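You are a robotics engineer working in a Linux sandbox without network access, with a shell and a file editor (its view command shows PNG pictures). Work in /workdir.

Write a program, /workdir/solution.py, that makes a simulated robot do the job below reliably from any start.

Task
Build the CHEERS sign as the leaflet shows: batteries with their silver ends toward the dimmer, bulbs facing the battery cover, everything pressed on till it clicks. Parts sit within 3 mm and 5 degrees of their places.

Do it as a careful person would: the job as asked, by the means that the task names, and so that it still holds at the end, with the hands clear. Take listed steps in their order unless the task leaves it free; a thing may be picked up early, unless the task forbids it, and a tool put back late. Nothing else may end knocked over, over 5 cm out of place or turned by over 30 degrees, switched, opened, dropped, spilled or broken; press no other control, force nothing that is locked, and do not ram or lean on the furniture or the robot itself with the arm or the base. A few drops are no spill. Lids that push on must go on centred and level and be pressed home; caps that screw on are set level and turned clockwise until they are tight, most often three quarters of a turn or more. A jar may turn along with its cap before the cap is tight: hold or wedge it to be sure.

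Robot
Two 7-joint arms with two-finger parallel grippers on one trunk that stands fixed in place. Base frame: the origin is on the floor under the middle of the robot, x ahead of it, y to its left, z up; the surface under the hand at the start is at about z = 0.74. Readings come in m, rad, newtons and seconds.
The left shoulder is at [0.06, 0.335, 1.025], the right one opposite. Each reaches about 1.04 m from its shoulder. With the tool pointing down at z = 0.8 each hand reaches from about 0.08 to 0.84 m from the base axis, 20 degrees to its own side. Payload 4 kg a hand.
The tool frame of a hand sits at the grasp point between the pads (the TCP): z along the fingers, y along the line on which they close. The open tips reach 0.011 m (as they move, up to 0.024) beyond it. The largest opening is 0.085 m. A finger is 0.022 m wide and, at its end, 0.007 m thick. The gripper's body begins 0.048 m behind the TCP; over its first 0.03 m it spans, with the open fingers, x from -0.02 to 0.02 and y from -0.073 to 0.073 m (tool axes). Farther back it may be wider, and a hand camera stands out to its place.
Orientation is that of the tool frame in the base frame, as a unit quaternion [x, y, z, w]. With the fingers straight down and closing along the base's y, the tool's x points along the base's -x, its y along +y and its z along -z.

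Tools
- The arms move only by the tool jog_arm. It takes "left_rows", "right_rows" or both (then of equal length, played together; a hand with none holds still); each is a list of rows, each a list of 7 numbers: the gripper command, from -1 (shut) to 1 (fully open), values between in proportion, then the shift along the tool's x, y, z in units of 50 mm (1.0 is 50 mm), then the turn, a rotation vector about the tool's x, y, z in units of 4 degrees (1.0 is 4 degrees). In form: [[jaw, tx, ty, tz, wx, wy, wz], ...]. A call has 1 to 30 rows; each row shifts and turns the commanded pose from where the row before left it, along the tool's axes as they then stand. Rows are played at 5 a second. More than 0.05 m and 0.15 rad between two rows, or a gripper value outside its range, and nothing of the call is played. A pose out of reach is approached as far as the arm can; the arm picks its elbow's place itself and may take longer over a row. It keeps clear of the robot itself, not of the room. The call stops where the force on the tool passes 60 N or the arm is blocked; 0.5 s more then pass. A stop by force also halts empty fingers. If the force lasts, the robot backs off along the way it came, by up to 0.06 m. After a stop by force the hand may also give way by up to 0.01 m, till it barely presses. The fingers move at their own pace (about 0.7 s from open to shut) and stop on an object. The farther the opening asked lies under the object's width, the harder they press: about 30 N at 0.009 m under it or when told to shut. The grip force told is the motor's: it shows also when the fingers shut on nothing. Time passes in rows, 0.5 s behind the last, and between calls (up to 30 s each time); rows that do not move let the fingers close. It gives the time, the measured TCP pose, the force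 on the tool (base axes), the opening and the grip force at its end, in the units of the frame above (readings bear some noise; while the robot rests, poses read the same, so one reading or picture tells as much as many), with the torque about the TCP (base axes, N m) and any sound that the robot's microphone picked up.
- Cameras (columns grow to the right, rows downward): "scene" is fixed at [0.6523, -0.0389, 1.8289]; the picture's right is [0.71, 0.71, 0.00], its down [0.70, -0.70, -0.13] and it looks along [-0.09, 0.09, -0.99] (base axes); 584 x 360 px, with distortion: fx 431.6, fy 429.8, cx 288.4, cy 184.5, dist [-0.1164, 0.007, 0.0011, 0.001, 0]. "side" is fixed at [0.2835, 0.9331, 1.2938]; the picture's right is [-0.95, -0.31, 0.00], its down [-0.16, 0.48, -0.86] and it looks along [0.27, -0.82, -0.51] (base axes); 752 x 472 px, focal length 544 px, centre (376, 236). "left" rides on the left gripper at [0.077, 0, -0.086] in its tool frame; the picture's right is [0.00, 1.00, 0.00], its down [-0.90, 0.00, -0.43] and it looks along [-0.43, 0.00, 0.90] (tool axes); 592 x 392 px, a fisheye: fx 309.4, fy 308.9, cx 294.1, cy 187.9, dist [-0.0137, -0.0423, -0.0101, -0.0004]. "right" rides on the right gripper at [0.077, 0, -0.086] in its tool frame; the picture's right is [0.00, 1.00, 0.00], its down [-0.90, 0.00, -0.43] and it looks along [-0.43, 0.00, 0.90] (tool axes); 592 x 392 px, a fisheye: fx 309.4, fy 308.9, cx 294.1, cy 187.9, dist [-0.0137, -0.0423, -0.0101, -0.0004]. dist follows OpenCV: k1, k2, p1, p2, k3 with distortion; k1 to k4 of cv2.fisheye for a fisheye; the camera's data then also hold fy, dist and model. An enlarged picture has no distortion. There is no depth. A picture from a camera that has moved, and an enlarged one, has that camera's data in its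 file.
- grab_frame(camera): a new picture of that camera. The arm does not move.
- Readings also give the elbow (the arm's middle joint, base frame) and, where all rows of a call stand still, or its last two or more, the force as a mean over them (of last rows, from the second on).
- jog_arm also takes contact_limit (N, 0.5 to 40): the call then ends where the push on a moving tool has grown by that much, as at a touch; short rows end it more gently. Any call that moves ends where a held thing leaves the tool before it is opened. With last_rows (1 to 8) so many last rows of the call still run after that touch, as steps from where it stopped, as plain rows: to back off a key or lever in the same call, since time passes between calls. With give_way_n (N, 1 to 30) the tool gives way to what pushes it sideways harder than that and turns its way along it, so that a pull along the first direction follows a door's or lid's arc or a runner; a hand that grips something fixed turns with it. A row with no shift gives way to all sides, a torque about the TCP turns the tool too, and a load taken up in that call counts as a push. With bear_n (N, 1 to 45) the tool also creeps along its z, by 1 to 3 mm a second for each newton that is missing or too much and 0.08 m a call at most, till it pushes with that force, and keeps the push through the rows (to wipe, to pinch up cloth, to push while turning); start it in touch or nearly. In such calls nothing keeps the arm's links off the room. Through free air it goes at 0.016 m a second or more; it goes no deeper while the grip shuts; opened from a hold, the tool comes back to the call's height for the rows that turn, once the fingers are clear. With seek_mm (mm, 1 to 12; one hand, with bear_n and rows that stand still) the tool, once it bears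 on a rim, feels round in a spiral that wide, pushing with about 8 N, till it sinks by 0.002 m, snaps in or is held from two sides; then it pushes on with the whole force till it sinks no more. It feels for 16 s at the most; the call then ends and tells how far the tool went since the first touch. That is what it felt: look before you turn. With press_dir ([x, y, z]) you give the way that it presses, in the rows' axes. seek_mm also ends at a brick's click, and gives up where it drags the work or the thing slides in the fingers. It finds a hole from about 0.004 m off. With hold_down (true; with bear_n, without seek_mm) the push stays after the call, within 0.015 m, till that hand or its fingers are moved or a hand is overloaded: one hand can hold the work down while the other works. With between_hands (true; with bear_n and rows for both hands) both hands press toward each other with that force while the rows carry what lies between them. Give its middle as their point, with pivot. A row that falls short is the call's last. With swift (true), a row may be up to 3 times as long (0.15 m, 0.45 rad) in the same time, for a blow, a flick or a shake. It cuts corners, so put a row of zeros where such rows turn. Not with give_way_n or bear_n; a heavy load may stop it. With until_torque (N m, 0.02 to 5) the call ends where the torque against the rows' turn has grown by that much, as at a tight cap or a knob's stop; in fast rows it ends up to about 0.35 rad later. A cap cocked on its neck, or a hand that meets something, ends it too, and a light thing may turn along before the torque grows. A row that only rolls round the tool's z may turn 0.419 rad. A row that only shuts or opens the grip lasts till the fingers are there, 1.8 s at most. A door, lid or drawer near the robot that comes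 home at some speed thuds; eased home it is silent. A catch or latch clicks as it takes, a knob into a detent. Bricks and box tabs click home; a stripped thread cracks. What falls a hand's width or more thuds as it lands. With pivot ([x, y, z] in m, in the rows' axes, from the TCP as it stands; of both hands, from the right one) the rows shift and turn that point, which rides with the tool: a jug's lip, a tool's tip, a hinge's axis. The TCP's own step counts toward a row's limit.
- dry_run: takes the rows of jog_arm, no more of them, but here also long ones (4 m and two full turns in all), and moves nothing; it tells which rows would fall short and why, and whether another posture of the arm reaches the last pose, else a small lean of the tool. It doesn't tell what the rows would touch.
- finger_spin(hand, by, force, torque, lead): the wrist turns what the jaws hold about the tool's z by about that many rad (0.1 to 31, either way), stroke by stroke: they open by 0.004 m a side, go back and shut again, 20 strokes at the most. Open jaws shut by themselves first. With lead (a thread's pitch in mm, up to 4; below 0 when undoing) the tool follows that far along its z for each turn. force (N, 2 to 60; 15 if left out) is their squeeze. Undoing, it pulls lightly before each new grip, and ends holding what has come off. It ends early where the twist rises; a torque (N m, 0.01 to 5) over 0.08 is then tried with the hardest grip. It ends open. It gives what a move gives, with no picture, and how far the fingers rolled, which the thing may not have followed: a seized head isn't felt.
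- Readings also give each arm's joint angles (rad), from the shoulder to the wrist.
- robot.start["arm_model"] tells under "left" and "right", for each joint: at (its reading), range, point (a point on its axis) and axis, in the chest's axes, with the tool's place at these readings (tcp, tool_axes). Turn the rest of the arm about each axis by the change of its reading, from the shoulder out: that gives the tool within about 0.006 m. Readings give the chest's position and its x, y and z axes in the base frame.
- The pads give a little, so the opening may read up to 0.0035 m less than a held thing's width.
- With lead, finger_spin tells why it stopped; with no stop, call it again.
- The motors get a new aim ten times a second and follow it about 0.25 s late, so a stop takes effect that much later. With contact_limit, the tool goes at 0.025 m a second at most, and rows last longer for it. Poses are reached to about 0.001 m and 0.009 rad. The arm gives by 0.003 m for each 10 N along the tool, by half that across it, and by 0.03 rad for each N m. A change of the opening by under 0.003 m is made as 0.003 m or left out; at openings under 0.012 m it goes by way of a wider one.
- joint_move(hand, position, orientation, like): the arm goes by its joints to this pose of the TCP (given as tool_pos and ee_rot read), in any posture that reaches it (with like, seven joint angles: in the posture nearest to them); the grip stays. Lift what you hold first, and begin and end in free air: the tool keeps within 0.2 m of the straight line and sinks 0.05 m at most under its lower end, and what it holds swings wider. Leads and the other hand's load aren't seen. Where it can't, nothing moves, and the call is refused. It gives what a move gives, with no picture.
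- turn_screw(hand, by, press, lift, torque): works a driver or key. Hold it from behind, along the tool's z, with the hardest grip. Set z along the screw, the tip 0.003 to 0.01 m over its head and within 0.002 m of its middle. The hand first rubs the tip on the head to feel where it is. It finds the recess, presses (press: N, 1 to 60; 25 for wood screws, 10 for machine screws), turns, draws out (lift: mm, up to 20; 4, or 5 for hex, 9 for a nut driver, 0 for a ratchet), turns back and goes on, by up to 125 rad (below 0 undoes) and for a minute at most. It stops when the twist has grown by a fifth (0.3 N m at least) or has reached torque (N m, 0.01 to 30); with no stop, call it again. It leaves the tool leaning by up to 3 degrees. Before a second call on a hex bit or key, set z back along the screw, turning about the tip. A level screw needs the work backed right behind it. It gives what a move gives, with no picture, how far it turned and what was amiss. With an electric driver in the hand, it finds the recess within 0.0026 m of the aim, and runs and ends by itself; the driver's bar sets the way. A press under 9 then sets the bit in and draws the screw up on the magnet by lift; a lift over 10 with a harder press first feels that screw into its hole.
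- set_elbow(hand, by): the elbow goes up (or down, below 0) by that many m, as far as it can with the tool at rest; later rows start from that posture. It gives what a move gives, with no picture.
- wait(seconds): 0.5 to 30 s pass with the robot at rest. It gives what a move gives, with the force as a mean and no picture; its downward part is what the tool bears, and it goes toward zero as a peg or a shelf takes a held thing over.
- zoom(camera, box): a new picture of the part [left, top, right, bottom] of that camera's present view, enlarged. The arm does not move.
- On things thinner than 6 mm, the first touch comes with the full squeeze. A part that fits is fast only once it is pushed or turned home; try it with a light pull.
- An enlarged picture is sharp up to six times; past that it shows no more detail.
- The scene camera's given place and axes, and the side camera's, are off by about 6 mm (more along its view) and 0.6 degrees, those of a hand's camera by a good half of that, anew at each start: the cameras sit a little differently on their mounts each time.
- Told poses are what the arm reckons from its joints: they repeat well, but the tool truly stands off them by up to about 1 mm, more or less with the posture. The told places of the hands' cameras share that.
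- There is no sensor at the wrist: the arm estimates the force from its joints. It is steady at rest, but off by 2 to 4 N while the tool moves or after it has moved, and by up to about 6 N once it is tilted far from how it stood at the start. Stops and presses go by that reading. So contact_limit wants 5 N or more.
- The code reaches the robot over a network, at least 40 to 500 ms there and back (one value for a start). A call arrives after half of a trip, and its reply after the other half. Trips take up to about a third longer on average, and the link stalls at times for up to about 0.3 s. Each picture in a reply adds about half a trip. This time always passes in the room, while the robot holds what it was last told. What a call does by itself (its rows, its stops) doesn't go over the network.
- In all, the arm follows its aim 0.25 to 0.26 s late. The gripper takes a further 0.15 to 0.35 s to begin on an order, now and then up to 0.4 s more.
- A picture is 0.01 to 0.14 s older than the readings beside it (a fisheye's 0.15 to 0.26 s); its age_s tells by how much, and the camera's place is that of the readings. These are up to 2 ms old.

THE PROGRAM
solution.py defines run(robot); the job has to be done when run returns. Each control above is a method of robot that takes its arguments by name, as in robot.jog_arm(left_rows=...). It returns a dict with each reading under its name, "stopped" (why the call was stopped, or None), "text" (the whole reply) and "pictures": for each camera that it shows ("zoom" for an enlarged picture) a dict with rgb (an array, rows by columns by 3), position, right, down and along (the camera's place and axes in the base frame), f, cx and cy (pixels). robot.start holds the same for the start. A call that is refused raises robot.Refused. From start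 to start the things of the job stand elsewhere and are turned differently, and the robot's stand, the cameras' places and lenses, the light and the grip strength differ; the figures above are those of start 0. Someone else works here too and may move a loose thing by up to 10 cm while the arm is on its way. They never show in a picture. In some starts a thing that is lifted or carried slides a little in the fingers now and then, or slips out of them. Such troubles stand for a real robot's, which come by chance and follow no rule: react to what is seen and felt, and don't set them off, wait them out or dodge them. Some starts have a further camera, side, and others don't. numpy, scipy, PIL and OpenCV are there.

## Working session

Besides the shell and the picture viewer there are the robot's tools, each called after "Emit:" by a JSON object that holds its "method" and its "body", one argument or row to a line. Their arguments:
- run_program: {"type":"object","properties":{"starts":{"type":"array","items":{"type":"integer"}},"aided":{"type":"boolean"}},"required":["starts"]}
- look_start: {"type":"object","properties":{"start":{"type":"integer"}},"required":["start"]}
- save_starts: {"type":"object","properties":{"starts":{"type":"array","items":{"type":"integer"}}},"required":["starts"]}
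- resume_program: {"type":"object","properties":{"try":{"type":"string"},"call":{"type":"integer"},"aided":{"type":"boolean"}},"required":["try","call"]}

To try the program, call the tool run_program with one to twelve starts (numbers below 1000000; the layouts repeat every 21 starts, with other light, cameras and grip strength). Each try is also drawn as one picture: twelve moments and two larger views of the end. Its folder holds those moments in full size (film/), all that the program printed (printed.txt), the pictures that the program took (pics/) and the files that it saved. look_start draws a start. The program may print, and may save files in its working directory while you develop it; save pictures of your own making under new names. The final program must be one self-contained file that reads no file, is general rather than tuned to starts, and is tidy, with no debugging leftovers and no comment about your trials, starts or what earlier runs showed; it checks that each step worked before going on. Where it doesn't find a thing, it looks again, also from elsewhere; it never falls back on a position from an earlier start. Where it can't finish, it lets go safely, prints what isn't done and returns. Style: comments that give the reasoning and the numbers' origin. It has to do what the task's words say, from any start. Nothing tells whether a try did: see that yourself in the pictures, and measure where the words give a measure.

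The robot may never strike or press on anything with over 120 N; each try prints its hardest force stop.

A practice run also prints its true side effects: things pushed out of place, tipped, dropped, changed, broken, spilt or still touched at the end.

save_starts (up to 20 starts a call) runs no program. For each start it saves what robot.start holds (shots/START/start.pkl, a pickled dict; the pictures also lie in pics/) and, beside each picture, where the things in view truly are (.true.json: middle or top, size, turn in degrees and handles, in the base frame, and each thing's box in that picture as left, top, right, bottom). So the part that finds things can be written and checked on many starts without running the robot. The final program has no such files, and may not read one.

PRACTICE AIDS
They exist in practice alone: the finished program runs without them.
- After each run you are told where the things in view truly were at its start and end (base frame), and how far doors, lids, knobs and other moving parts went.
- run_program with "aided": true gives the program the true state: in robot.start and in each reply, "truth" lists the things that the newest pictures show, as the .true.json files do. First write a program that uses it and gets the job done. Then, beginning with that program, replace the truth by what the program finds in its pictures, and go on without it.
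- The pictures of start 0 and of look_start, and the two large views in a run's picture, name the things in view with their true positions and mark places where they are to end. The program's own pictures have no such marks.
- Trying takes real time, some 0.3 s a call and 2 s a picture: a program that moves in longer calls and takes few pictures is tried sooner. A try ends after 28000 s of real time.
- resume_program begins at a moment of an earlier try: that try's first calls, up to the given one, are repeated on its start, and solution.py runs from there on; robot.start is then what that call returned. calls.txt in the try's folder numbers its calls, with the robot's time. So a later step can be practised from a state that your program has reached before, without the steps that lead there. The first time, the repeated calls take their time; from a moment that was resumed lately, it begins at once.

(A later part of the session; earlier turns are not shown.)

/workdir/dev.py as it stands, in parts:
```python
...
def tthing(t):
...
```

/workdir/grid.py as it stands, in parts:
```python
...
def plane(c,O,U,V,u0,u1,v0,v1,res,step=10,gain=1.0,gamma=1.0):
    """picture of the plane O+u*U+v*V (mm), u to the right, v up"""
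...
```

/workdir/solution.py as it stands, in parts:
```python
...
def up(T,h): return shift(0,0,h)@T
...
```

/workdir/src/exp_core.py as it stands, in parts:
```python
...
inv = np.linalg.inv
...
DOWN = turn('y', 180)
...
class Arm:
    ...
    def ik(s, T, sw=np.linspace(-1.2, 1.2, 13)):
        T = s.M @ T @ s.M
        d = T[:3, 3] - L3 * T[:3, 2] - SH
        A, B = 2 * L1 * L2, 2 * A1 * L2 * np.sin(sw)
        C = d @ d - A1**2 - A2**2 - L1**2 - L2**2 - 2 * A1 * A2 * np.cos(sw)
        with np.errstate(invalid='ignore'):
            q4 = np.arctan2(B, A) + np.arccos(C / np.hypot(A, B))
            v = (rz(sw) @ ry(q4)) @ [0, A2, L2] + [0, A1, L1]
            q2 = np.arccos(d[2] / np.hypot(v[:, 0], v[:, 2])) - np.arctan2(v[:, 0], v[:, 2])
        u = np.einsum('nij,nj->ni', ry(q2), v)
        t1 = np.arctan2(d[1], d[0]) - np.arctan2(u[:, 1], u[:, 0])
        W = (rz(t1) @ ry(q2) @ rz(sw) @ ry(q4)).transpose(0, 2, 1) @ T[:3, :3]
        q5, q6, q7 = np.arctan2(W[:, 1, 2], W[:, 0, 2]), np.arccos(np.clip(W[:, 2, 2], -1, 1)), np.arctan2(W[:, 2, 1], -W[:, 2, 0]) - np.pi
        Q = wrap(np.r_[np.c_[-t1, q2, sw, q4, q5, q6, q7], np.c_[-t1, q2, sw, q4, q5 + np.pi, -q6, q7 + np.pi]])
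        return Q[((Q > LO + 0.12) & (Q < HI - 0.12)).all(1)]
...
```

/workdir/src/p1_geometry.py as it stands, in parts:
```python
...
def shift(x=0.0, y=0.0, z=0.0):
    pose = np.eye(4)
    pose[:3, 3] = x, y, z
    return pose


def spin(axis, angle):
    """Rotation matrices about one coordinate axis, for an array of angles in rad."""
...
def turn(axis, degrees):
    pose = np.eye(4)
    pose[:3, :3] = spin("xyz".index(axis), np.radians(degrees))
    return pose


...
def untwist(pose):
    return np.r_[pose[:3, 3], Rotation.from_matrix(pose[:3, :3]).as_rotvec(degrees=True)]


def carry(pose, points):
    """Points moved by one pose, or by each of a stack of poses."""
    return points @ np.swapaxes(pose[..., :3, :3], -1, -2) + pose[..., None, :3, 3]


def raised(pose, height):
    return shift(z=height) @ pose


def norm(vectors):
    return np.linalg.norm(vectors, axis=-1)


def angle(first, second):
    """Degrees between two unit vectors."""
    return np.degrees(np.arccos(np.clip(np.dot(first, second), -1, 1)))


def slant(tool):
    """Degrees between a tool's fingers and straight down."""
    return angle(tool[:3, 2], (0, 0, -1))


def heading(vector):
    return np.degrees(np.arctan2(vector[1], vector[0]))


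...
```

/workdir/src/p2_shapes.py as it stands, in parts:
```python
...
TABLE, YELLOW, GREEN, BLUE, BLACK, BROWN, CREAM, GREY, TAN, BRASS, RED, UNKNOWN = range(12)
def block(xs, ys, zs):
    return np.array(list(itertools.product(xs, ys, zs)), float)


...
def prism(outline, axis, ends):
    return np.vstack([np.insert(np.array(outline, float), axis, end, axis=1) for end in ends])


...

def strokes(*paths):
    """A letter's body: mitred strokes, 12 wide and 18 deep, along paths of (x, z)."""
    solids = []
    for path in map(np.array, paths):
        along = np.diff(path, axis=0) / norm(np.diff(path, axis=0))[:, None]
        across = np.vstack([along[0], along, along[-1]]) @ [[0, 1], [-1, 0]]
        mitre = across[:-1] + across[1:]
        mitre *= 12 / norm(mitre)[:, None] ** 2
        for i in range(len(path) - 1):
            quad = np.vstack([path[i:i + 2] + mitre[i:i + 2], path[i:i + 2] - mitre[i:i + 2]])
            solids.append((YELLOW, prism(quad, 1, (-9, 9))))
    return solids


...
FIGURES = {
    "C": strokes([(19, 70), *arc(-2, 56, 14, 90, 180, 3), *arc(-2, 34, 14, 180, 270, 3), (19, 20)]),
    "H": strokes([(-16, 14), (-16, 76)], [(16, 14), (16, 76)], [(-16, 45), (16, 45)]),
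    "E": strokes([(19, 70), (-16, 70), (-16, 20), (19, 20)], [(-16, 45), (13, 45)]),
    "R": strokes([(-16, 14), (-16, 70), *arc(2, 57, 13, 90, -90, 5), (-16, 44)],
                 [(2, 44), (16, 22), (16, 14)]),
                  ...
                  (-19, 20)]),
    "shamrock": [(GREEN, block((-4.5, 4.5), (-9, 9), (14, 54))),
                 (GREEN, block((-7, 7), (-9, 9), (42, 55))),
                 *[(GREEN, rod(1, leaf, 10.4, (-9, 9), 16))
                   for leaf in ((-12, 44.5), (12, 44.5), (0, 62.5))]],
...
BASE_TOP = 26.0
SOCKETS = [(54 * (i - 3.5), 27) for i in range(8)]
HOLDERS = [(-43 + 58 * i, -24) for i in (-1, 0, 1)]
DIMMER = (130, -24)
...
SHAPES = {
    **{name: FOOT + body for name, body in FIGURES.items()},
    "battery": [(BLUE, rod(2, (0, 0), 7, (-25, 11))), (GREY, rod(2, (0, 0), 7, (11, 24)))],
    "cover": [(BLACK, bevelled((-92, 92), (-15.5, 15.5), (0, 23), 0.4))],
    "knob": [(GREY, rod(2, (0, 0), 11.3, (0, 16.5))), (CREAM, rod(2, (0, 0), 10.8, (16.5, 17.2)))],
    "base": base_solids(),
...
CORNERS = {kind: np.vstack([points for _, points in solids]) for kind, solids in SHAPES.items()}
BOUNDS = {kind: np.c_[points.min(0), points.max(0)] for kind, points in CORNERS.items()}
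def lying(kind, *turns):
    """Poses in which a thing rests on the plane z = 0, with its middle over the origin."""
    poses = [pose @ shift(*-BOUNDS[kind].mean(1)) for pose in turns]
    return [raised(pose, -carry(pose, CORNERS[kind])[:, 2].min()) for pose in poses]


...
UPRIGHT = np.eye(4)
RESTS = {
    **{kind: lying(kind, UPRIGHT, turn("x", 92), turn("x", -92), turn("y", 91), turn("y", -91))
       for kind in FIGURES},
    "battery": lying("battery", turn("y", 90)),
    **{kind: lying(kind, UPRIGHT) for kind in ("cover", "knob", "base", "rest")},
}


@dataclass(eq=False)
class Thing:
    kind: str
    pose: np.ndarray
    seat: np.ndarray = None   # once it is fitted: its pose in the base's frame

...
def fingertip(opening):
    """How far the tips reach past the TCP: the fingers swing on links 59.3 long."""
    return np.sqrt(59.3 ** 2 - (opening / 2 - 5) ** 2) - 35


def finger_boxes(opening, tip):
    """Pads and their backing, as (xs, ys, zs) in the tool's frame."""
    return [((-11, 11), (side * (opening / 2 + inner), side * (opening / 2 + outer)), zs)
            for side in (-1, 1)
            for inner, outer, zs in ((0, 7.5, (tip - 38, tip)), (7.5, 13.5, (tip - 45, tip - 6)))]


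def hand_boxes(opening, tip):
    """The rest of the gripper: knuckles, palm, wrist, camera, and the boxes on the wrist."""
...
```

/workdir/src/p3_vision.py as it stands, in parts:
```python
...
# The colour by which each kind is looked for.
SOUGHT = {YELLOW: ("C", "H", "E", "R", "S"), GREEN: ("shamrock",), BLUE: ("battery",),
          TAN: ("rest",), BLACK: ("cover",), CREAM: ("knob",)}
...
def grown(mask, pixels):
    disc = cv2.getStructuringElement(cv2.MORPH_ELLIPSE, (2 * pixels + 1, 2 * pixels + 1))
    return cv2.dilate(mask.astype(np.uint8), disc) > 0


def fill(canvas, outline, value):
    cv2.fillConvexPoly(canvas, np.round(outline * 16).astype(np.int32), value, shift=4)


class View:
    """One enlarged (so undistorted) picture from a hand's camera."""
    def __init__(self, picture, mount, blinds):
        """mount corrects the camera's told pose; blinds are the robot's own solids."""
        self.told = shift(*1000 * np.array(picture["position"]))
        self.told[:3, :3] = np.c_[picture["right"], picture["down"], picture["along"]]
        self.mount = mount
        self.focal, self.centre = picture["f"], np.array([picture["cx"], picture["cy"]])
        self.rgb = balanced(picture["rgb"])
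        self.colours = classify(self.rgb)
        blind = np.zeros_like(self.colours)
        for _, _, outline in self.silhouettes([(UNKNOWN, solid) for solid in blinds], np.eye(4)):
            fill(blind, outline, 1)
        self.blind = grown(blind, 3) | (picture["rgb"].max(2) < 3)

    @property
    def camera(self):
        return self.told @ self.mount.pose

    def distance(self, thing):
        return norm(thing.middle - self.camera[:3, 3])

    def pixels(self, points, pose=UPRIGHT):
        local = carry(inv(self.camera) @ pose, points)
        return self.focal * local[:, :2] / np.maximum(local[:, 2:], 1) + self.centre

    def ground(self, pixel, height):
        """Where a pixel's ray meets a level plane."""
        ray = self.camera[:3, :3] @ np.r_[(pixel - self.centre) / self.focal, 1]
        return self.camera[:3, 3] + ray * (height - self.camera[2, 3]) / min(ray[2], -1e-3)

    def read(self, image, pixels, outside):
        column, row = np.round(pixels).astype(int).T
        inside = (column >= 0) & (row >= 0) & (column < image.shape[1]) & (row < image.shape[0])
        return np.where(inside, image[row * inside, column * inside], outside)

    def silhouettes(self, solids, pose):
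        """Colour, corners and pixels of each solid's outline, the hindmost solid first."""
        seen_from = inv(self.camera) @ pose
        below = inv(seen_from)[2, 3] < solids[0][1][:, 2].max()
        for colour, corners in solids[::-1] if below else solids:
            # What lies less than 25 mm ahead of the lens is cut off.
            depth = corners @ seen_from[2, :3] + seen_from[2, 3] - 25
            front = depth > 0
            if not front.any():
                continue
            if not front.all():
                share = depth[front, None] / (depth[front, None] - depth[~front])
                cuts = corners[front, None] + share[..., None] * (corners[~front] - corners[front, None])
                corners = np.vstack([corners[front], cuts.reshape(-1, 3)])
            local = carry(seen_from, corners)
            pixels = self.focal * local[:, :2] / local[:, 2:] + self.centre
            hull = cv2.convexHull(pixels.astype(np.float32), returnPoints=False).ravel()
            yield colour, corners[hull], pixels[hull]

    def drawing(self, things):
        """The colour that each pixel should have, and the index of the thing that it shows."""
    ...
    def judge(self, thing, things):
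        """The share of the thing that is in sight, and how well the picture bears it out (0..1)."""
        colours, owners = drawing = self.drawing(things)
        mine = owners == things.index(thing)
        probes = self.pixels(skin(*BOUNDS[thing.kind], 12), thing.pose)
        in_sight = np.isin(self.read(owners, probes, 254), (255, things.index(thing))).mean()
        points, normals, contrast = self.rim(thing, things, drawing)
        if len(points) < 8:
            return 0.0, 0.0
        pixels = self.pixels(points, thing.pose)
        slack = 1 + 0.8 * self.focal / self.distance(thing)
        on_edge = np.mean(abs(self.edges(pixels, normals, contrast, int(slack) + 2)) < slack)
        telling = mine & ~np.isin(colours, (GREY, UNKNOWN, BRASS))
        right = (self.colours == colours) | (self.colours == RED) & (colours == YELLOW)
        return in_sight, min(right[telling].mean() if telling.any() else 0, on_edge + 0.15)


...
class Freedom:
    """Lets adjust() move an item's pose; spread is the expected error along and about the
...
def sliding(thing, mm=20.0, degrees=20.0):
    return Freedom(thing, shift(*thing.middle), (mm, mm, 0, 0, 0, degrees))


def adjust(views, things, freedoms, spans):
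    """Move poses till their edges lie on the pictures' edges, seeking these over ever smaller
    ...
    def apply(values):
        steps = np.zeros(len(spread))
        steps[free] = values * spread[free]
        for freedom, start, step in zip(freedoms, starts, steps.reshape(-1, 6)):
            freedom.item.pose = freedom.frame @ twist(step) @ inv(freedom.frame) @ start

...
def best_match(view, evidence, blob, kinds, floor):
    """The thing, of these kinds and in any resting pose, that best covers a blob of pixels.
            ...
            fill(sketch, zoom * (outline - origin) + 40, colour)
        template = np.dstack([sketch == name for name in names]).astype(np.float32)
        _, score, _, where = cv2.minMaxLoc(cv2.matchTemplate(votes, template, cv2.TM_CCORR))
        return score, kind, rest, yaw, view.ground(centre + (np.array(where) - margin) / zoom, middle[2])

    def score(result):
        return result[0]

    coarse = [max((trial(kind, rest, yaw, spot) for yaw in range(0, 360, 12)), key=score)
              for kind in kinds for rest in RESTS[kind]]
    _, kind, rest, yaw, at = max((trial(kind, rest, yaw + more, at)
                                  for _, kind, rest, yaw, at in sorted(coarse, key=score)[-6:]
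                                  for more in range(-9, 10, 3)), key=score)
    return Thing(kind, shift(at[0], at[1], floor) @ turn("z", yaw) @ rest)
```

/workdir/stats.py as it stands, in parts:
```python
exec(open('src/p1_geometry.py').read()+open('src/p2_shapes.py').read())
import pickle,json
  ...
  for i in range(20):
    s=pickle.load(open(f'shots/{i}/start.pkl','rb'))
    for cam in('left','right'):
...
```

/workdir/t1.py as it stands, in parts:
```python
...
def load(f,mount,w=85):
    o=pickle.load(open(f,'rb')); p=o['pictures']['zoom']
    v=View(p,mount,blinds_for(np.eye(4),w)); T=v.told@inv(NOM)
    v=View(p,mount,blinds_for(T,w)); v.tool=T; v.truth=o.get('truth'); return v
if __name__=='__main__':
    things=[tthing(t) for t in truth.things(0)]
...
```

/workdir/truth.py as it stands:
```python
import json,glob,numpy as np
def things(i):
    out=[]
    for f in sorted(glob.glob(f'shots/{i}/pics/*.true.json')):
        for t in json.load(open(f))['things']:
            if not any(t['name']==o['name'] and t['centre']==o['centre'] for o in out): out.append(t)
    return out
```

```bash
cd /workdir; python - <<'E'
s=open('src/p2_shapes.py').read()
s=s.replace('prism(quad, 1, (-9, 9))','prism(quad, 1, BODY)').replace('(-4.5, 4.5), (-9, 9)','(-4.5, 4.5), BODY').replace('(-7, 7), (-9, 9)','(-7, 7), BODY').replace('10.4, (-9, 9), 16','10.4, BODY, 16')
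s=s.replace('''def strokes(*paths):
    """A letter's body: mitred strokes, 12 wide and 18 deep, along paths of (x, z)."""''','''BODY = (-8.5, 9)   # a figure's front and back


def strokes(*paths):
    """A letter's body: mitred strokes, 12 wide, along paths of (x, z)."""''')
s=s.replace('(-25, 11)','(-24.7, 11)')
s=s.replace('''    **{kind: lying(kind, UPRIGHT) for kind in ("cover", "knob", "base", "rest")},
}
''','''    **{kind: lying(kind, UPRIGHT) for kind in ("cover", "knob", "base", "rest")},
}
# Degrees after which a thing that is turned about its z looks, and fits, the same again.
SYMMETRY = {"knob": 15, "cover": 180, "rest": 180}


def twins(kind):
    return [turn("z", yaw) for yaw in range(0, 360, SYMMETRY.get(kind, 360))]
''')
open('src/p2_shapes.py','w').write(s)
s=open('src/p3_vision.py').read()
s=s.replace("for yaw in range(0, 360, 12)), key=score)","for yaw in range(0, SYMMETRY.get(kind, 360), 12)),\n                  key=score)")
s=s.replace('''        telling = mine & ~np.isin(colours, (GREY, UNKNOWN, BRASS))
        right = (self.colours == colours) | (self.colours == RED) & (colours == YELLOW)
        return in_sight, min(right[telling].mean() if telling.any() else 0, on_edge + 0.15)
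''','''        # Its colours must be where they are drawn, and not in its gaps: a C also fits on an E.
        box = np.zeros_like(colours)
        for _, _, outline in self.silhouettes([(UNKNOWN, block(*BOUNDS[thing.kind]))], thing.pose):
            fill(box, outline, 1)
        telling = mine & ~np.isin(colours, (GREY, UNKNOWN, BRASS))
        spilt = (box > 0) & (owners == 255) & (self.colours == YELLOW)
        coloured = (telling & (self.colours == colours)).sum() / max((telling | spilt).sum(), 1)
        return in_sight, min(coloured, on_edge + 0.15)
''')
open('src/p3_vision.py','w').write(s)
E
cat > src/p4_table.py <<'E'
def sighted_leaflet(first, second, base):
    """The leaflet, from its print as matched between two views; None if it isn't seen."""
    sift = cv2.SIFT_create(3000)
    (marks_1, looks_1), (marks_2, looks_2) = (
        sift.detectAndCompute(np.clip(180 * view.rgb.mean(2), 0, 255).astype(np.uint8),
                              (~view.blind).astype(np.uint8)) for view in (first, second))
    if min(len(marks_1), len(marks_2)) < 2:
        return None
    points = []
    for match, runner_up in cv2.BFMatcher().knnMatch(looks_1, looks_2, k=2):
        if match.distance < 0.8 * runner_up.distance:
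            eyes = np.array([view.camera[:3, 3] for view in (first, second)])
            rays = np.array([first.ray(marks_1[match.queryIdx].pt), second.ray(marks_2[match.trainIdx].pt)])
            lengths = np.linalg.lstsq(np.c_[rays[0], -rays[1]], eyes[1] - eyes[0])[0]
            ends = eyes + lengths[:, None] * rays
            if norm(ends[0] - ends[1]) < 3:
                points.append(ends.mean(0) - base.pose[:3, 3])
    # It stands behind the base, and is the only thing there that is higher than the parts.
    x, y, z = np.reshape(points, (-1, 3)).T
    foot = x - z * np.tan(np.radians(27))
    keep = (z > 35) & (z < 280) & (foot > 120) & (foot < 450) & (abs(y) < 400)
    for tolerance in (50, 25, 12):
        if keep.sum() < 12:
            return None
        line = np.polyfit(y[keep], foot[keep], 1)
        keep &= abs(np.polyval(line, y) - foot) < tolerance
    level = y + line[0] * z * np.tan(np.radians(27))
    middle = np.percentile(level[keep], (1, 99)).mean()
    return Thing("leaflet", shift(*base.pose[:2, 3], TABLE_Z) @ shift(np.polyval(line, middle), middle)
                 @ turn("z", -90 - np.degrees(np.arctan(line[0]))))


class Table:
    """What is known about the things on the table. Every picture brings it up to date."""

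    # A blob smaller than this many mm2 (about a third of the thing's own) isn't followed up.
    SMALLEST = {TAN: 1500, YELLOW: 400, GREEN: 350, BLUE: 180, BLACK: 2200, CREAM: 170}
    # Matches as View.judge() gives them: a right pose scores about 0.9, a wrong one under 0.5.
    SURE, LIKELY = 0.8, 0.6

    def __init__(self):
        self.things = []
        self.base = None

    def loose(self, kind=None):
        return [thing for thing in self.things if thing.kind in PINCHES and thing.seat is None
                and kind in (None, thing.kind)]

    def carry_fitted(self):
        for thing in self.things:
            if thing.seat is not None:
                thing.pose = self.base.pose @ thing.seat

    def find_base(self, view):
        """Take the base from a view that shows all of it. Returns whether it was there."""
        for blob in self.blobs(view, view.colours == BROWN, 8000, whole=False)[:3]:
            base = best_match(view, np.where(view.blind, UNKNOWN, view.colours).astype(np.uint8),
                              blob, ("base",), TABLE_Z)
            scene = [base] + [replace(thing, pose=base.pose @ thing.seat)
                              for thing in self.things if thing.seat is not None]
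            adjust([view], scene, [Freedom(base, shift(*base.middle), (30, 30, 5, 0, 0, 10))],
                   (15, 10, 6, 3, 2))
            in_sight, match = view.judge(base, scene)
            if in_sight > 0.7 and match > self.LIKELY:
                if self.base is None:
                    self.base = base
                    self.things.append(base)
                self.base.pose = raised(base.pose, TABLE_Z - base.pose[2, 3])
                self.carry_fitted()
                return True
        return False

    def follow_base(self, view):
        """Measure the base again where it shows. Returns False if it has gone from its place."""
        if view.judge(self.base, self.things)[0] < 0.2 or view.distance(self.base) > 600:
            return True
        before = self.base.pose
        adjust([view], self.things, [sliding(self.base, 3, 1)], (6, 3, 1.5, 1))
        stays = view.judge(self.base, self.things)[1] > 0.4
        if not stays:
            self.base.pose = before
        self.carry_fitted()
        return stays

    def update(self, view):
        """Measure the loose things in sight, forget those that have gone, and add new ones."""
        for thing in sorted(self.things, key=view.distance):
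            if (thing.kind in ("base", "leaflet") or thing.seat is not None
                    or not self.well_placed(view, thing.middle)
                    or view.judge(thing, self.things)[0] < 0.7):
                continue
            self.measure(view, thing)
            match = view.judge(thing, self.things)[1]
            if match < self.LIKELY or match < self.SURE and view.shows_whole(thing):
                self.things.remove(thing)
        for colour, kinds in SOUGHT.items():
            self.discover(view, colour, kinds)

    @staticmethod
    def well_placed(view, point):
        """Near enough, and seen steeply enough, to tell a part by its outline."""
        line = view.camera[:3, 3] - point
        return norm(line) < 600 and line[2] > 0.6 * norm(line)

    def measure(self, view, thing):
        """A thing is taken to lie as it did, unless a close view clearly fits another height
        or slope better: it may rest on something else."""
        miss = adjust([view], self.things, [sliding(thing)], (6, 3, 1.5, 1))
        if view.distance(thing) < 280 and thing.kind != "rest":
            before, middle = thing.pose, thing.middle
            roll = 0 if thing.kind == "battery" else 8
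            frame = shift(*middle) @ turn("z", heading(before[:3, 2]))
            better = adjust([view], self.things, [Freedom(thing, frame, (8, 8, 6, roll, 8, 8))],
                            (4, 3, 1.5, 1))
            differs = abs(thing.middle - middle)[2] > 3 or angle(thing.pose[2, :3], before[2, :3]) > 5
            if better > 0.8 * miss or not differs:
                thing.pose = before

    def floor(self, view, blob):
        """The height of what lies under a blob: the base, the cell rest or the table."""
        centre = np.argwhere(blob).mean(0)[::-1]
        for thing in self.things:
            if thing.kind in ("base", "rest"):
                top = TABLE_Z + (BASE_TOP if thing is self.base else BOUNDS["rest"][2, 1])
                spot = carry(inv(thing.pose), view.ground(centre, top + 10))[0]
                if np.all(abs(spot[:2]) < BOUNDS[thing.kind][:2, 1] + 2):
                    return top
        return TABLE_Z

    def blobs(self, view, mask, smallest, whole=True):
        """Patches of a mask that lie on the table, the largest first."""
        mask = cv2.morphologyEx(mask.astype(np.uint8), cv2.MORPH_OPEN, np.ones((3, 3)))
        _, labels, stats, centres = cv2.connectedComponentsWithStats(mask)
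        found = []
        for label in 1 + np.argsort(-stats[1:, cv2.CC_STAT_AREA]):
            spot = view.ground(centres[label], TABLE_Z + 12)
            area = stats[label, cv2.CC_STAT_AREA] * (norm(spot - view.camera[:3, 3]) / view.focal) ** 2
            if area > smallest and (self.base is None or self.covers(spot)):
                blob = labels == label
                if not whole or self.well_placed(view, spot) and not (blob & view.fringe).any():
                    found.append(blob)
        return found

    def covers(self, point):
        """The table's top reaches about 350 before the base, 510 behind and 660 to each side."""
        x, y = point[:2] - self.base.pose[:2, 3]
        return -340 < x < 420 and abs(y) < 640

    def discover(self, view, colour, kinds):
        tried = np.zeros_like(view.blind)
        for _ in range(12):
            drawn, owners = view.drawing(self.things)
            # What is drawn is explained, unless it is the base or the rest with something on it.
            beneath = [i for i, thing in enumerate(self.things) if thing.kind in ("base", "rest")]
            covered = (np.isin(owners, beneath) & ~grown(np.isin(drawn, (BRASS, UNKNOWN)), 2)
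                       & ~grown(drawn == colour, 2) & (view.colours != drawn))
            evidence = np.where(grown(owners != 255, 2) & ~covered, UNKNOWN, view.colours).astype(np.uint8)
            blobs = self.blobs(view, (evidence == colour) & ~tried, self.SMALLEST[colour])
            if not blobs:
                return
            floor = TABLE_Z if colour == TAN else self.floor(view, blobs[0])
            thing = best_match(view, evidence, blobs[0], kinds, floor)
            self.things.append(thing)
            self.measure(view, thing)
            in_sight, match = view.judge(thing, self.things)
            if in_sight < 0.6 or match < self.LIKELY:
                self.things.remove(thing)
                tried |= blobs[0]


E
cat > src/p5_arm.py <<'E'
# ------------------------------------------------------------------------------------------
# An arm: its geometry, and the robot's controls in terms of poses.
# ------------------------------------------------------------------------------------------

class Setback(Exception):
    """A step did not work; the job looks again and plans anew."""


@dataclass
class Mount:
    pose: np.ndarray   # the camera's true pose, seen from its told pose


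class Arm:
    # The left arm as robot.start["arm_model"] describes it; the right arm is its mirror image.
    SHOULDER = np.array([60.0, 330.0, 1025.0])
    UPPER_ARM = np.array([0.0, 11.8, 420.8])
    FOREARM = np.array([0.0, -13.0, 314.3])
    HAND = 309.5
    # The joints' ranges, less 0.2 rad for jog_arm to work in. The elbow (4th) and the wrist
    # (6th) also stay a little bent, since a straight one can't follow a line.
    LOWEST = np.array([-2.85, -2.0, -2.85, 0.35, -2.85, 0.3, -2.85])
    HIGHEST = np.array([2.85, 2.0, 2.85, 2.33, 2.85, 1.88, 2.85])
    SWIVELS = np.linspace(-1.2, 1.2, 13)   # the third joint's angles that are tried

    def __init__(self, robot, side):
        self.robot, self.side = robot, side
        self.mirror = np.diag([1.0, 1.0 if side == "left" else -1.0, 1.0, 1.0])
        self.shoulder = self.mirror[:3, :3] @ self.SHOULDER
        self.mount = Mount(np.eye(4))
        self.opening = 85.0   # as last asked for
        self.note(robot.start)

    def note(self, reply):
        self.pose = shift(*1000 * np.array(reply[f"{self.side}_tool_pos"]))
        self.pose[:3, :3] = Rotation.from_quat(reply[f"{self.side}_ee_rot"]).as_matrix()
        self.joints = np.array(reply[f"{self.side}_joint angles"])
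        self.width = 1000 * reply[f"{self.side}_width"]
        return reply

    def chain(self, joints):
        """For rows of joint angles: the tool's poses, and ten points along the arm's links."""
        q = np.atleast_2d(joints).T
        upper = spin(2, -q[0]) @ spin(1, q[1])
        lower = upper @ spin(2, q[2]) @ spin(1, q[3])
        tools = np.tile(np.eye(4), (q.shape[1], 1, 1))
        tools[:, :3, :3] = lower @ spin(2, q[4]) @ spin(1, q[5]) @ spin(2, q[6] + np.pi)
        links = np.stack([upper @ self.UPPER_ARM, lower @ self.FOREARM, self.HAND * tools[:, :3, 2]], 1)
        points = self.SHOULDER + np.clip(np.arange(10)[:, None] / 3 - np.arange(3), 0, 1) @ links
        tools[:, :3, 3] = points[:, -1]
        return self.mirror @ tools @ self.mirror, points @ self.mirror[:3, :3]

    def postures(self, tool):
        """Joint angles that give a tool pose, a row for each of SWIVELS; nan where none do."""
        tool, q3 = self.mirror @ tool @ self.mirror, self.SWIVELS
        wrist = tool[:3, 3] - self.HAND * tool[:3, 2] - self.SHOULDER
        (_, a1, l1), (_, a2, l2) = self.UPPER_ARM, self.FOREARM
        # The wrist's distance fixes the elbow, its height the second joint, its bearing the first.
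        straight, aside = 2 * l1 * l2, 2 * a1 * l2 * np.sin(q3)
        rest = wrist @ wrist - a1 ** 2 - a2 ** 2 - l1 ** 2 - l2 ** 2 - 2 * a1 * a2 * np.cos(q3)
        with np.errstate(invalid="ignore"):
            q4 = np.arctan2(aside, straight) + np.arccos(rest / np.hypot(straight, aside))
            elbow = spin(2, q3) @ spin(1, q4)
            span = elbow @ self.FOREARM + self.UPPER_ARM
            q2 = np.arccos(wrist[2] / np.hypot(span[:, 0], span[:, 2])) - np.arctan2(span[:, 0], span[:, 2])
        span = np.einsum("nij,nj->ni", spin(1, q2), span)
        q1 = np.arctan2(span[:, 1], span[:, 0]) - np.arctan2(wrist[1], wrist[0])
        hand = np.swapaxes(spin(2, -q1) @ spin(1, q2) @ elbow, 1, 2) @ tool[:3, :3]
        joints = np.c_[q1, q2, q3, q4, np.arctan2(hand[:, 1, 2], hand[:, 0, 2]),
                       np.arccos(np.clip(hand[:, 2, 2], -1, 1)), np.arctan2(-hand[:, 2, 1], hand[:, 2, 0])]
        joints[~((joints > self.LOWEST) & (joints < self.HIGHEST)).all(1)] = np.nan
        return joints

    def solids(self, whole):
        """What of this arm can block a camera's view: the fingers alone, or all of it."""
        tip = fingertip(self.width)
        boxes = finger_boxes(self.width, tip) + hand_boxes(self.width, tip)[:None if whole else 3]
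        solids = [carry(self.pose, block(*box)) for box in boxes]
        if whole:
            points, cube = self.chain(self.joints)[1][0], block(*[(-60, 60)] * 3)
            solids += [np.vstack([a + cube, b + cube]) for a, b in zip(points[:8], points[1:9])]
        return solids

    def play(self, steps, **options):
        """Rows from steps of three shifts in mm and a turn in degrees, in the tool's axes."""
        rows = [[self.opening / 42.5 - 1, *np.divide(step, (50, 50, 50, 4, 4, 4))] for step in steps]
        return self.note(self.robot.jog_arm(**{f"{self.side}_rows": np.array(rows).tolist()}, **options))

    def jog(self, goal, stride=20.0, **options):
        """Go straight to a pose, from the measured one, in rows of about stride mm."""
        way = untwist(inv(self.pose) @ goal)
        count = int(np.clip(np.ceil(max(norm(way[:3]) / stride, norm(way[3:]) / 5)), 1, 30))
        turned = Rotation.from_rotvec(np.outer(np.arange(count) / -count, way[3:]), degrees=True)
        return self.play(np.c_[turned.apply(way[:3]), np.tile(way[3:], (count, 1))] / count, **options)

    def swing(self, joints):
        """Go to a posture by turning all joints evenly."""
        tool = self.chain(joints)[0][0]
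        return self.note(self.robot.joint_move(
            hand=self.side, position=(tool[:3, 3] / 1000).tolist(),
            orientation=Rotation.from_matrix(tool[:3, :3]).as_quat().tolist(), like=joints.tolist()))

    def set_opening(self, opening):
        self.opening = float(np.clip(opening, 0, 85))
        self.play([np.zeros(6)])

    def press(self, force, **options):
        """Push straight down. Returns whether a click was heard."""
        down = (-self.pose[2, :3]).tolist()
        return clicked(self.play(np.zeros((10, 6)), bear_n=force, press_dir=down, **options))


def clicked(reply):
    return any(line.startswith("heard") and ("snap" in line or "click" in line)
               for line in reply["text"].splitlines())


E
cat > src/p6_planner.py <<'E'
# ------------------------------------------------------------------------------------------
# Planning: how a part is held, by which hand, and where it is put down on the way.
# ------------------------------------------------------------------------------------------

@dataclass(frozen=True)
class Pinch:
    """Two opposite faces of a part that the pads can close on."""
    middle: tuple       # between the pads, in the part's frame
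    axis: int           # along which the fingers close
    width: float
    depths: tuple       # how far the tips may reach past the middle, the best first
    fitting: float = 0  # the tool's greatest slant when fitting the part; 0: only for carrying


def figure_pinches(height, shoulders, spines):
    return [Pinch((0, 0, 50), 1, 17.5, (10,), fitting=17),      # front and back
            Pinch((0, 0, 13), 0, 47, (8, 3.5, 1.5)),            # the foot's ends, to stand it up
            Pinch((0, 0, shoulders), 0, 44, (7, 4, 1)),
            *[Pinch((x, 0, height / 2), 2, height, (7, 4, 1)) for x in spines]]


# The holder leaves a gap of 28 for a finger of 22, so a battery goes in with little slant.
PINCHES = {
    **{kind: figure_pinches(76, 58, (0,)) for kind in "CESR"},
    "H": figure_pinches(76, 58, (-14, 14)),
    "shamrock": figure_pinches(73, 44.5, (0,)),
    "battery": [Pinch((0, 0, 0), 1, 14, (5.3, 4, 2.5), fitting=9), Pinch((0, 0, 0), 2, 49.5, (5, 2, 0)),
                *[Pinch((0, 0, z), 1, 14, (5.3, 4, 2.5)) for z in (-14, 14)]],
    "cover": [Pinch((0, 0, 14), 1, 31, (8, 4), fitting=17),
              *[Pinch((x, 0, 14), 1, 31, (8, 4)) for x in (-45, 45)]],
    "knob": [Pinch((0, 0, 10), 1, 22.4, (7, 4, 2), fitting=25)],
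}


@lru_cache(maxsize=None)
def gripper_skin(opening, width):
    """Points on the gripper. The fingers are as long as when they have closed to width; the
    hand's boxes are 4 larger all round, which its coarser points need."""
    tip = fingertip(width)
    return np.vstack([skin(*box, 3) for box in finger_boxes(opening, tip)]
                     + [skin(*(np.sort(box) + (-4, 4)), 10) for box in hand_boxes(opening, tip)])


@lru_cache(maxsize=None)
def thing_skin(kind):
    return skin(*BOUNDS[kind], 8)


class Relief:
    """The height of whatever is on the table, on a 1 mm grid, widened by a margin. Since the
    hand comes and goes straight down and up, a pose that is above the relief can be reached."""
    CORNER = np.array([0, -800])

    def __init__(self, things, margin, under=None):
        self.height = np.full((1200, 1800), TABLE_Z, np.float32) if under is None else under.height.copy()
        for thing in things:
            for _, corners in SHAPES[thing.kind]:
                corners = carry(thing.pose, corners)
                hull = cv2.convexHull(np.round(corners[:, :2] - self.CORNER)[:, ::-1].astype(np.int32))
                left, top = np.maximum(hull.min((0, 1)) - margin - 1, 0)
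                right, bottom = np.maximum(hull.max((0, 1)) + margin + 2, 0)
                window = self.height[top:bottom, left:right]
                if window.size:
                    patch = cv2.fillConvexPoly(np.zeros(window.shape, np.uint8), hull - (left, top), 1)
                    window[grown(patch, margin) & (window < corners[:, 2].max())] = corners[:, 2].max()

    def clearance(self, poses, points):
        points = carry(poses, points)
        row, column = np.moveaxis((points[..., :2] - self.CORNER + 0.5).astype(int), -1, 0)
        return (points[..., 2] - self.height[row.clip(0, 1199), column.clip(0, 1799)]).min()


@dataclass
class Grasp:
    arm: Arm
    thing: Thing
    pinch: Pinch
    opening: float       # of the fingers, while they come and go
    tool: np.ndarray     # the tool's pose when it closes
    grip: np.ndarray     # the thing's pose in the tool's frame
    joints: np.ndarray = None   # the posture above it

    @property
    def skin(self):
        return gripper_skin(self.opening, self.pinch.width)

    @property
    def laden_skin(self):
        return np.vstack([self.skin, carry(self.grip, thing_skin(self.thing.kind))])


@dataclass
class Move:
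    grasp: Grasp
    target: np.ndarray   # the thing's pose at the end
    joints: np.ndarray   # the posture above that
    final: bool          # the target is the thing's seat, not a stop on the table


class Planner:
    # Room left round other things, and between each open pad and the part: ample if it can be had.
    CARE = ((9, 7), (4, 5), (2, 3.5))
    HOVER = 65    # above a grasp; the tips then clear a standing figure, and the camera sees it
    SKIM = 1.5    # the least height of the tips over the table: poses are reached to about 1

    def __init__(self, arms, table):
        self.arms, self.table = arms, table

    def other(self, arm):
        return self.arms[1 - self.arms.index(arm)]

    def parked(self, arm):
        """A posture near the arm's own shoulder, clear of the other arm and high over the table."""
        return arm.postures(arm.mirror @ shift(320, 350, 1000) @ DOWN @ arm.mirror)[len(arm.SWIVELS) // 2]

    def roomy(self, arm, joints, idle=None):
        """Which postures keep the arm's links off the other arm, off the columns under the
        shoulders, and within the table's width (a wall may stand 100 beyond it)."""
        other = self.other(arm)
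        links = arm.chain(joints)[1][:, 2:]
        idle = other.chain(self.parked(other) if idle is None else idle)[1][0]
        roomy = (norm(links[:, :, None] - idle).min((1, 2)) > 190) & (links[:, 4:, 0].min(1) > 200)
        if self.table.base:
            roomy &= abs(links[..., 1] - self.table.base.pose[1, 3]).max(1) < 650
        return roomy

    @staticmethod
    def strain(joints, start):
        """Low for an elbow that is up and bent, a wrist that isn't twisted, and a short way."""
        return (joints[..., 2] ** 2 + 0.3 * joints[..., 4] ** 2 + 3 * np.maximum(0.7 - joints[..., 3], 0)
                + 0.25 * abs(joints - start).max(-1))

    def posture(self, arm, tool, lift=0.0, start=None):
        """The best posture at lift above a tool pose from which the arm can go down to it."""
        if norm(tool[:3, 3] - arm.HAND * tool[:3, 2] - arm.shoulder) > 730:
            return None
        low, high = arm.postures(tool), arm.postures(raised(tool, lift))
        fits = abs(low - high).max(1) < 1
        if fits.any():
            fits &= self.roomy(arm, low) & self.roomy(arm, high)
        strain = np.where(fits, self.strain(high, arm.joints if start is None else start), np.inf)
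        return high[np.argmin(strain)] if fits.any() else None

    def airspace(self, without=None):
        """The relief that a travelling hand keeps above."""
        return Relief([thing for thing in self.table.things if thing is not without], 14)

    def lift(self, tool, points, airspace):
        return max(self.HOVER, 20 - airspace.clearance(tool, points))

    def way(self, arm, goal, points, airspace):
        """Postures that lead to the goal: straight there if that is free, else with the arm
        raised at the shoulder, and if need be past its parking place."""
        for stops in ([], [self.parked(arm)]):
            for rise in (0, 0.08, 0.16, 0.28, 0.42):
                over = [q - rise * np.eye(7)[1] for q in (arm.joints, goal)] if rise else []
                way = [arm.joints, *over[:1], *stops, *over[1:], goal]
                path = np.vstack([np.linspace(a, b, 3 + int(abs(b - a).max() / 0.03))
                                  for a, b in zip(way, way[1:])])
                tools = arm.chain(path)[0]
                roomy = self.roomy(arm, path, self.other(arm).joints)
                # A start that is already too close may be left, but must not get any worse.
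                least = min(10, airspace.clearance(tools[0], points) - 1)
                if (roomy[np.argmax(roomy):].all() and roomy[-1]
                        and airspace.clearance(tools, points[::3]) > least):
                    return [stop for a, b in zip(way, way[1:]) for stop in self.legs(arm, a, b)]
        raise Setback("no free way for the arm")

    def legs(self, arm, start, goal):
        """joint_move takes the even way only if the tool stays near the straight line (200 aside,
        50 under), so a way is halved till it does, with room to spare."""
        places = arm.chain(np.linspace(start, goal, 21))[0][:, :3, 3]
        if (norm(places - np.linspace(places[0], places[-1], 21)).max() < 130
                and places[:, 2].min() > places[[0, -1], 2].min() - 30):
            return [goal]
        return self.legs(arm, start, (start + goal) / 2) + self.legs(arm, (start + goal) / 2, goal)

    def viewpoint(self, arm, point, distance, yaw, look_ahead):
        """A posture from which the hand's camera sees a point: as nearly as can be from the
        given distance, with the given yaw and that many degrees off the vertical."""
        airspace, wishes = self.airspace(), itertools.product(range(-180, 180, 20), range(-20, 41, 10))
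        for more_yaw, more_ahead in sorted(wishes, key=lambda wish: abs(wish[0]) + 2 * abs(wish[1])):
            # The camera sits at (77, 0, -86) and looks 25.5 degrees off the fingers.
            tool = turn("z", yaw + more_yaw) @ turn("y", 25.5 - look_ahead - more_ahead) @ DOWN
            tool = shift(*point) @ tool @ turn("y", -25.5) @ shift(z=-distance) @ turn("y", 25.5) \
                @ shift(-77, 0, 86)
            joints = self.posture(arm, tool)
            if joints is not None and airspace.clearance(tool, gripper_skin(85, 0)) > 25:
                return joints
        return None

    def holds(self, thing, pinches):
        """(cost, pinch, tool pose at the pinch's middle, the same with its lean) for each way of
        coming at a thing from above. The tool may swing about the closing line. To reach farther
        it may also lean sideways a little; the thing then rights itself between the pads."""
        for pinch, twin, side in itertools.product(pinches, twins(thing.kind), (1, -1)):
            across = side * (thing.pose @ twin)[:3, pinch.axis]
            if abs(across[2]) > 0.5 or side < 0 and thing.kind in SYMMETRY:
                continue
            along = np.cross(across, (0, 0, -1)) / norm(across[:2])
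            frame = shift(*carry(thing.pose @ twin, np.array(pinch.middle, float))[0])
            frame[:3, :3] = np.c_[along, across, np.cross(along, across)]
            leans = (0,) if thing.kind == "knob" else (0, 6, -6, 11, -11, 16, -16)
            for swing, lean in itertools.product((0, 8, 16, 24, 33, 42, 52), leans):
                for pitch in {swing, -swing}:
                    cost = 0.3 * pinches.index(pinch) + (swing / 30) ** 2 + abs(lean) / 3
                    yield (cost, pinch, frame @ turn("y", pitch),
                           frame @ turn("x", lean) @ turn("y", pitch))

    def grasps(self, thing, pinches, gap, relief, airspace, useful):
        """The grasps that are free and within reach, the best first. useful(grasp) sorts out
        those that are of no use afterwards."""
        found = []
        for cost, pinch, square, leaning in sorted(self.holds(thing, pinches), key=lambda hold: hold[0]):
            if len(found) > 12 and cost > min(cost for cost, _ in found) + 3:
                break
            for arm in self.arms:
                if norm(leaning[:3, 3] - (arm.HAND + 20) * leaning[:3, 2] - arm.shoulder) > 740:
                    continue
                for depth in pinch.depths:
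                    back = shift(z=depth - fingertip(pinch.width))
                    grasp = Grasp(arm, thing, pinch, min(pinch.width + 2 * gap, 85), leaning @ back,
                                  inv(square @ back) @ thing.pose)
                    if useful(grasp) and relief.clearance(grasp.tool, grasp.skin) > self.SKIM:
                        lift = self.lift(grasp.tool, grasp.laden_skin, airspace)
                        grasp.joints = self.posture(arm, grasp.tool, lift)
                        if grasp.joints is not None:
                            found.append((cost + self.strain(grasp.joints, arm.joints), grasp))
                        break
        return [grasp for _, grasp in sorted(found, key=lambda entry: entry[0])]

    def placing(self, grasp, targets, relief, airspace, final):
        """The move to the easiest of some poses for a grasped thing, or None."""
        moves = []
        for target in targets:
            tool = target @ inv(grasp.grip)
            if relief.clearance(tool, grasp.skin) > self.SKIM:
                lift = self.lift(tool, grasp.laden_skin, airspace)
                joints = self.posture(grasp.arm, tool, lift, grasp.joints)
                if joints is not None:
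                    moves.append(Move(grasp, target, joints, final))
        return min(moves, key=lambda move: self.strain(move.joints, grasp.joints), default=None)

    def stops(self, kind, rest, near, airspace):
        """For each free spot before or beside the base, the poses that a thing can take there."""
        base = self.table.base.pose[:3, 3]
        spots = [np.array([x, y]) for x in base[0] + np.arange(-240, 1, 30)
                 for y in base[1] + np.arange(-440, 441, 40) if x > 330]
        for spot in sorted(spots, key=lambda spot: norm((spot - (base[0] - 160, near)) * (1.5, 1))):
            poses = [shift(*spot, TABLE_Z) @ turn("z", yaw) @ rest for yaw in range(0, 360, 30)]
            poses = [pose for pose in poses if airspace.clearance(pose, thing_skin(kind)) > -5]
            if poses:
                yield poses

    def surroundings(self, thing, margin):
        """Reliefs of all other things: for the fingers, for travelling, and for fitting (there the
        fingers belong close to the base, and to the neighbours)."""
        others = [other for other in self.table.things if other is not thing]
        return (Relief(others, margin), self.airspace(thing),
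                Relief([other for other in others if other is not self.table.base], 2))

    def route(self, thing, seat, moves, gap, around):
        """The first of so many moves that bring a thing to its seat, or None. With no seat, any
        free spot will do."""
        others, airspace, on_base = around
        if moves == 1 and seat is not None:
            pinches = [pinch for pinch in PINCHES[thing.kind] if pinch.fitting]
            if abs(thing.pose[2, pinches[0].axis]) > 0.5:
                return None
            seats = [seat @ twin for twin in twins(thing.kind)]

            def fits(grasp):
                return slant(seat @ inv(grasp.grip)) < grasp.pinch.fitting

            for grasp in self.grasps(thing, pinches, gap, Relief([thing], 2, others), airspace, fits):
                if move := self.placing(grasp, seats, on_base, airspace, True):
                    return move
            return None
        relief = Relief([thing], 2, others)
        near = (thing.middle[1] + 2 * seat[1, 3]) / 3 if seat is not None else thing.middle[1]
        # The move before the fitting must leave the thing the way up in which it is fitted.
        for rest in RESTS[thing.kind][:1] if moves == 2 else RESTS[thing.kind][::-1]:

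            def settles(grasp):
                tool = rest @ inv(grasp.grip)
                return (slant(tool) < 62 and abs(tool[2, 1]) < 0.1
                        and carry(tool, grasp.skin)[:, 2].min() > self.SKIM)

            grasps = self.grasps(thing, PINCHES[thing.kind], gap, relief, airspace, settles)
            grasps = [grasp for arm in self.arms for grasp in [g for g in grasps if g.arm is arm][:2]]
            for poses in itertools.islice(self.stops(thing.kind, rest, near, airspace), 40 * bool(grasps)):
                for grasp in grasps:
                    left = list(poses)
                    for _ in range(3):
                        move = self.placing(grasp, left, others, airspace, False)
                        if move is None:
                            break
                        if seat is None or self.route(Thing(thing.kind, move.target), seat, moves - 1, gap, around):
                            return move
                        left = [pose for pose in left if pose is not move.target]
        return None

    def plan(self, kind, seat):
        """The next move toward having a thing of this kind on its seat, or None."""
        # One that has fallen on the base comes first, since it is in the way.
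        things = sorted(self.table.loose(kind), key=lambda thing: (thing.middle[2] < TABLE_Z + 42,
                                                                   norm(thing.middle - seat[:3, 3])))
        for (margin, gap), moves, thing in itertools.product(self.CARE, (1, 2, 3), things):
            if move := self.route(thing, seat, moves, gap, self.surroundings(thing, margin)):
                return move
        # It is hemmed in: a neighbour has to go.
        for (margin, gap), thing, other in itertools.product(self.CARE, things, self.table.loose()):
            if other is not thing and norm(other.middle - thing.middle) < 110:
                if move := self.route(other, None, 1, gap, self.surroundings(other, margin)):
                    return move
        return None


E
cat > t3.py <<'E'
from dev import *
import truth
ORDER=[("battery",shift(x,y,37)@turn('y',90)) for x,y in HOLDERS]+[("cover",shift(*HOLDERS[1],26)),("knob",shift(*DIMMER,26))]+[(k,shift(*s,26)) for k,s in zip(["shamrock",*"CHEERS","shamrock"],SOCKETS)]
class R: pass
def sim(i,verbose=False,jit=0):
    r=R(); r.start=pickle.load(open(f'shots/{i}/start.pkl','rb'))
    arms=[Arm(r,'left'),Arm(r,'right')]; tb=Table(); tb.things=[tthing(t) for t in truth.things(i)]
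    for t in tb.things:
        if t.kind in FIGURES: t.pose=raised(t.pose,740-carry(t.pose,CORNERS[t.kind])[:,2].min())
    tb.base=next((t for t in tb.things if t.kind=='base'),None)
    if tb.base is None:
        tb.base=Thing('base',shift(605,150,740)@turn('z',-90)); tb.things+=[tb.base,Thing('rest',shift(715,150,740)@turn('z',-90))]
    if jit:
        rng=np.random.default_rng(jit+i)
        for t in tb.loose():
            for _ in range(20):
                a=rng.uniform(0,6.28); P=shift(*(t.middle+rng.uniform(0,100)*np.array([np.cos(a),np.sin(a),0])))@turn('z',rng.uniform(-40,40))@shift(*-t.middle)@t.pose
                if Relief([o for o in tb.things if o is not t],1).clearance(P,thing_skin(t.kind))>-3 and rng.random()<.3 and P[0,3]<tb.base.pose[0,3]+230: t.pose=P; break
    pl=Planner(arms,tb)
    for a in arms: a.joints=pl.parked(a)
    out=[];t0=time.time();tmax=0;trav=0;nl=0
    for kind,seat in ORDER:
        s=kind[:3]+':'
        for n in range(6):
            t1=time.time(); m=pl.plan(kind,tb.base.pose@seat); tmax=max(tmax,time.time()-t1)
            if m is None: s+='FAIL'; break
            g=m.grasp; a=g.arm; o=pl.other(a)
            try:
                w=[o.joints]+pl.way(o,pl.parked(o),gripper_skin(85,0),pl.airspace()); o.joints=pl.parked(o); trav+=abs(np.diff(w,axis=0)).max(1).sum()
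                w=[a.joints]+pl.way(a,g.joints,g.skin,pl.airspace()); a.joints=g.joints; trav+=abs(np.diff(w,axis=0)).max(1).sum(); nl+=len(w)-1
                w=[a.joints]+pl.way(a,m.joints,g.laden_skin,pl.airspace(g.thing)); a.joints=m.joints; trav+=abs(np.diff(w,axis=0)).max(1).sum(); nl+=len(w)-1
            except Setback: s+='NOWAY'
            lean=np.degrees(np.arcsin(abs(g.tool[2,1])))
            s+=('' if g.thing.kind==kind else '('+g.thing.kind+')')+a.side[0].upper()+str(PINCHES[g.thing.kind].index(g.pinch))+('/%d'%round(lean) if lean>3 else '')+{7:'',5:'t',3.5:'T'}.get((g.opening-g.pinch.width)/2,'')
            if verbose: print(kind,a.side,g.pinch,'slant',round(slant(g.tool)),round(slant(m.target@inv(g.grip))),g.thing.middle,Thing(g.thing.kind,m.target).middle,g.joints,m.joints)
            g.thing.pose=m.target
            if m.final: g.thing.seat=seat; break
        out.append(s)
    print(i,' '.join(out),'| %.0fs max %.1f trav %.0f legs %d'%(time.time()-t0,tmax,trav/.33,nl),flush=True)
if __name__=='__main__':
    for i in eval(sys.argv[1]): sim(i,len(sys.argv)>2 and sys.argv[2]=='v',int(sys.argv[3]) if len(sys.argv)>3 else 0)
E
python - <<'E'
s=open('/workdir/src/p3_vision.py').read()
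s=s.replace('''    def ground(self, pixel, height):
        """Where a pixel's ray meets a level plane."""
        ray = self.camera[:3, :3] @ np.r_[(pixel - self.centre) / self.focal, 1]
''','''    def ray(self, pixel):
        return self.camera[:3, :3] @ np.r_[(pixel - self.centre) / self.focal, 1]

    def ground(self, pixel, height):
        """Where a pixel's ray meets a level plane."""
        ray = self.ray(pixel)
''')
s=s.replace('''        self.blind = grown(blind, 3) | (picture["rgb"].max(2) < 3)
''','''        self.blind = grown(blind, 3)
        self.fringe = grown(np.pad(self.blind[1:-1, 1:-1], 1, constant_values=True), 4)
''')
s=s.replace('''    def silhouettes(self''','''    def shows_whole(self, thing):
        return not self.read(self.fringe, self.pixels(thing_skin(thing.kind), thing.pose), True).any()

    def silhouettes(self''')
open('/workdir/src/p3_vision.py','w').write(s)
E
cd /workdir; export OMP_NUM_THREADS=1; timeout 500 python t3.py [0] v
```

```text
0 bat:FAIL bat:FAIL bat:FAIL cov:FAIL kno:FAIL sha:FAIL C:FAIL H:FAIL E:FAIL E:FAIL R:FAIL S:FAIL sha:FAIL | 86s max 10.9 trav 0 legs 0
```

```bash
cd /workdir; export OMP_NUM_THREADS=1; cat > /tmp/d.py <<'E'
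import sys; sys.path.insert(0,'/workdir')
from t3 import *
r=R(); r.start=pickle.load(open(f'shots/0/start.pkl','rb'))
arms=[Arm(r,'left'),Arm(r,'right')]; tb=Table(); pl=Planner(arms,tb)
for a in arms:
    print(a.chain(a.joints)[0][0]-a.pose, a.joints); print(a.postures(a.pose)); print(pl.parked(a))
E
python /tmp/d.py
```

```text
[[-0.    0.    0.    0.23]
 [ 0.    0.    0.   -0.07]
 [-0.    0.    0.    0.89]
 [ 0.    0.    0.    0.  ]] [-0.05  0.36 -0.74  1.47  0.25  1.41  2.44]
[[-0.27  0.52 -1.2   1.46  0.48  1.49  2.22]
 [-0.19  0.44 -1.    1.47  0.37  1.44  2.33]
 [-0.09  0.37 -0.8   1.47  0.27  1.41  2.42]
 [ 0.04  0.33 -0.6   1.47  0.19  1.39  2.5 ]
 [ 0.17  0.3  -0.4   1.48  0.12  1.38  2.56]
 [ 0.32  0.28 -0.2   1.48  0.06  1.38  2.62]
 [ 0.46  0.27  0.    1.49  0.    1.38  2.68]
 [ 0.61  0.27  0.2   1.49 -0.05  1.38  2.73]
 [ 0.76  0.28  0.4   1.5  -0.11  1.38  2.79]
 [ 0.9   0.3   0.6   1.5  -0.17  1.39  2.85]
 [  nan   nan   nan   nan   nan   nan   nan]
 [  nan   nan   nan   nan   nan   nan   nan]
 [  nan   nan   nan   nan   nan   nan   nan]]
[nan nan nan nan nan nan nan]
[[ 0.   -0.    0.    0.16]
 [-0.   -0.   -0.   -0.49]
 [-0.   -0.    0.    0.24]
 [ 0.    0.    0.    0.  ]] [-0.45  0.55 -1.03  1.58  0.48  1.29  2.49]
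[[-0.51  0.63 -1.2   1.58  0.6   1.35  2.38]
 [-0.43  0.54 -1.    1.58  0.46  1.28  2.51]
 [-0.33  0.47 -0.8   1.58  0.35  1.24  2.61]
 [-0.21  0.42 -0.6   1.59  0.25  1.21  2.71]
 [-0.08  0.38 -0.4   1.59  0.16  1.2   2.79]
 [  nan   nan   nan   nan   nan   nan   nan]
 [  nan   nan   nan   nan   nan   nan   nan]
 [  nan   nan   nan   nan   nan   nan   nan]
 [  nan   nan   nan   nan   nan   nan   nan]
 [  nan   nan   nan   nan   nan   nan   nan]
 [  nan   nan   nan   nan   nan   nan   nan]
 [  nan   nan   nan   nan   nan   nan   nan]
 [ 0.96  0.55  1.2   1.63 -0.52  1.33 -2.82]]
[nan nan nan nan nan nan nan]
```

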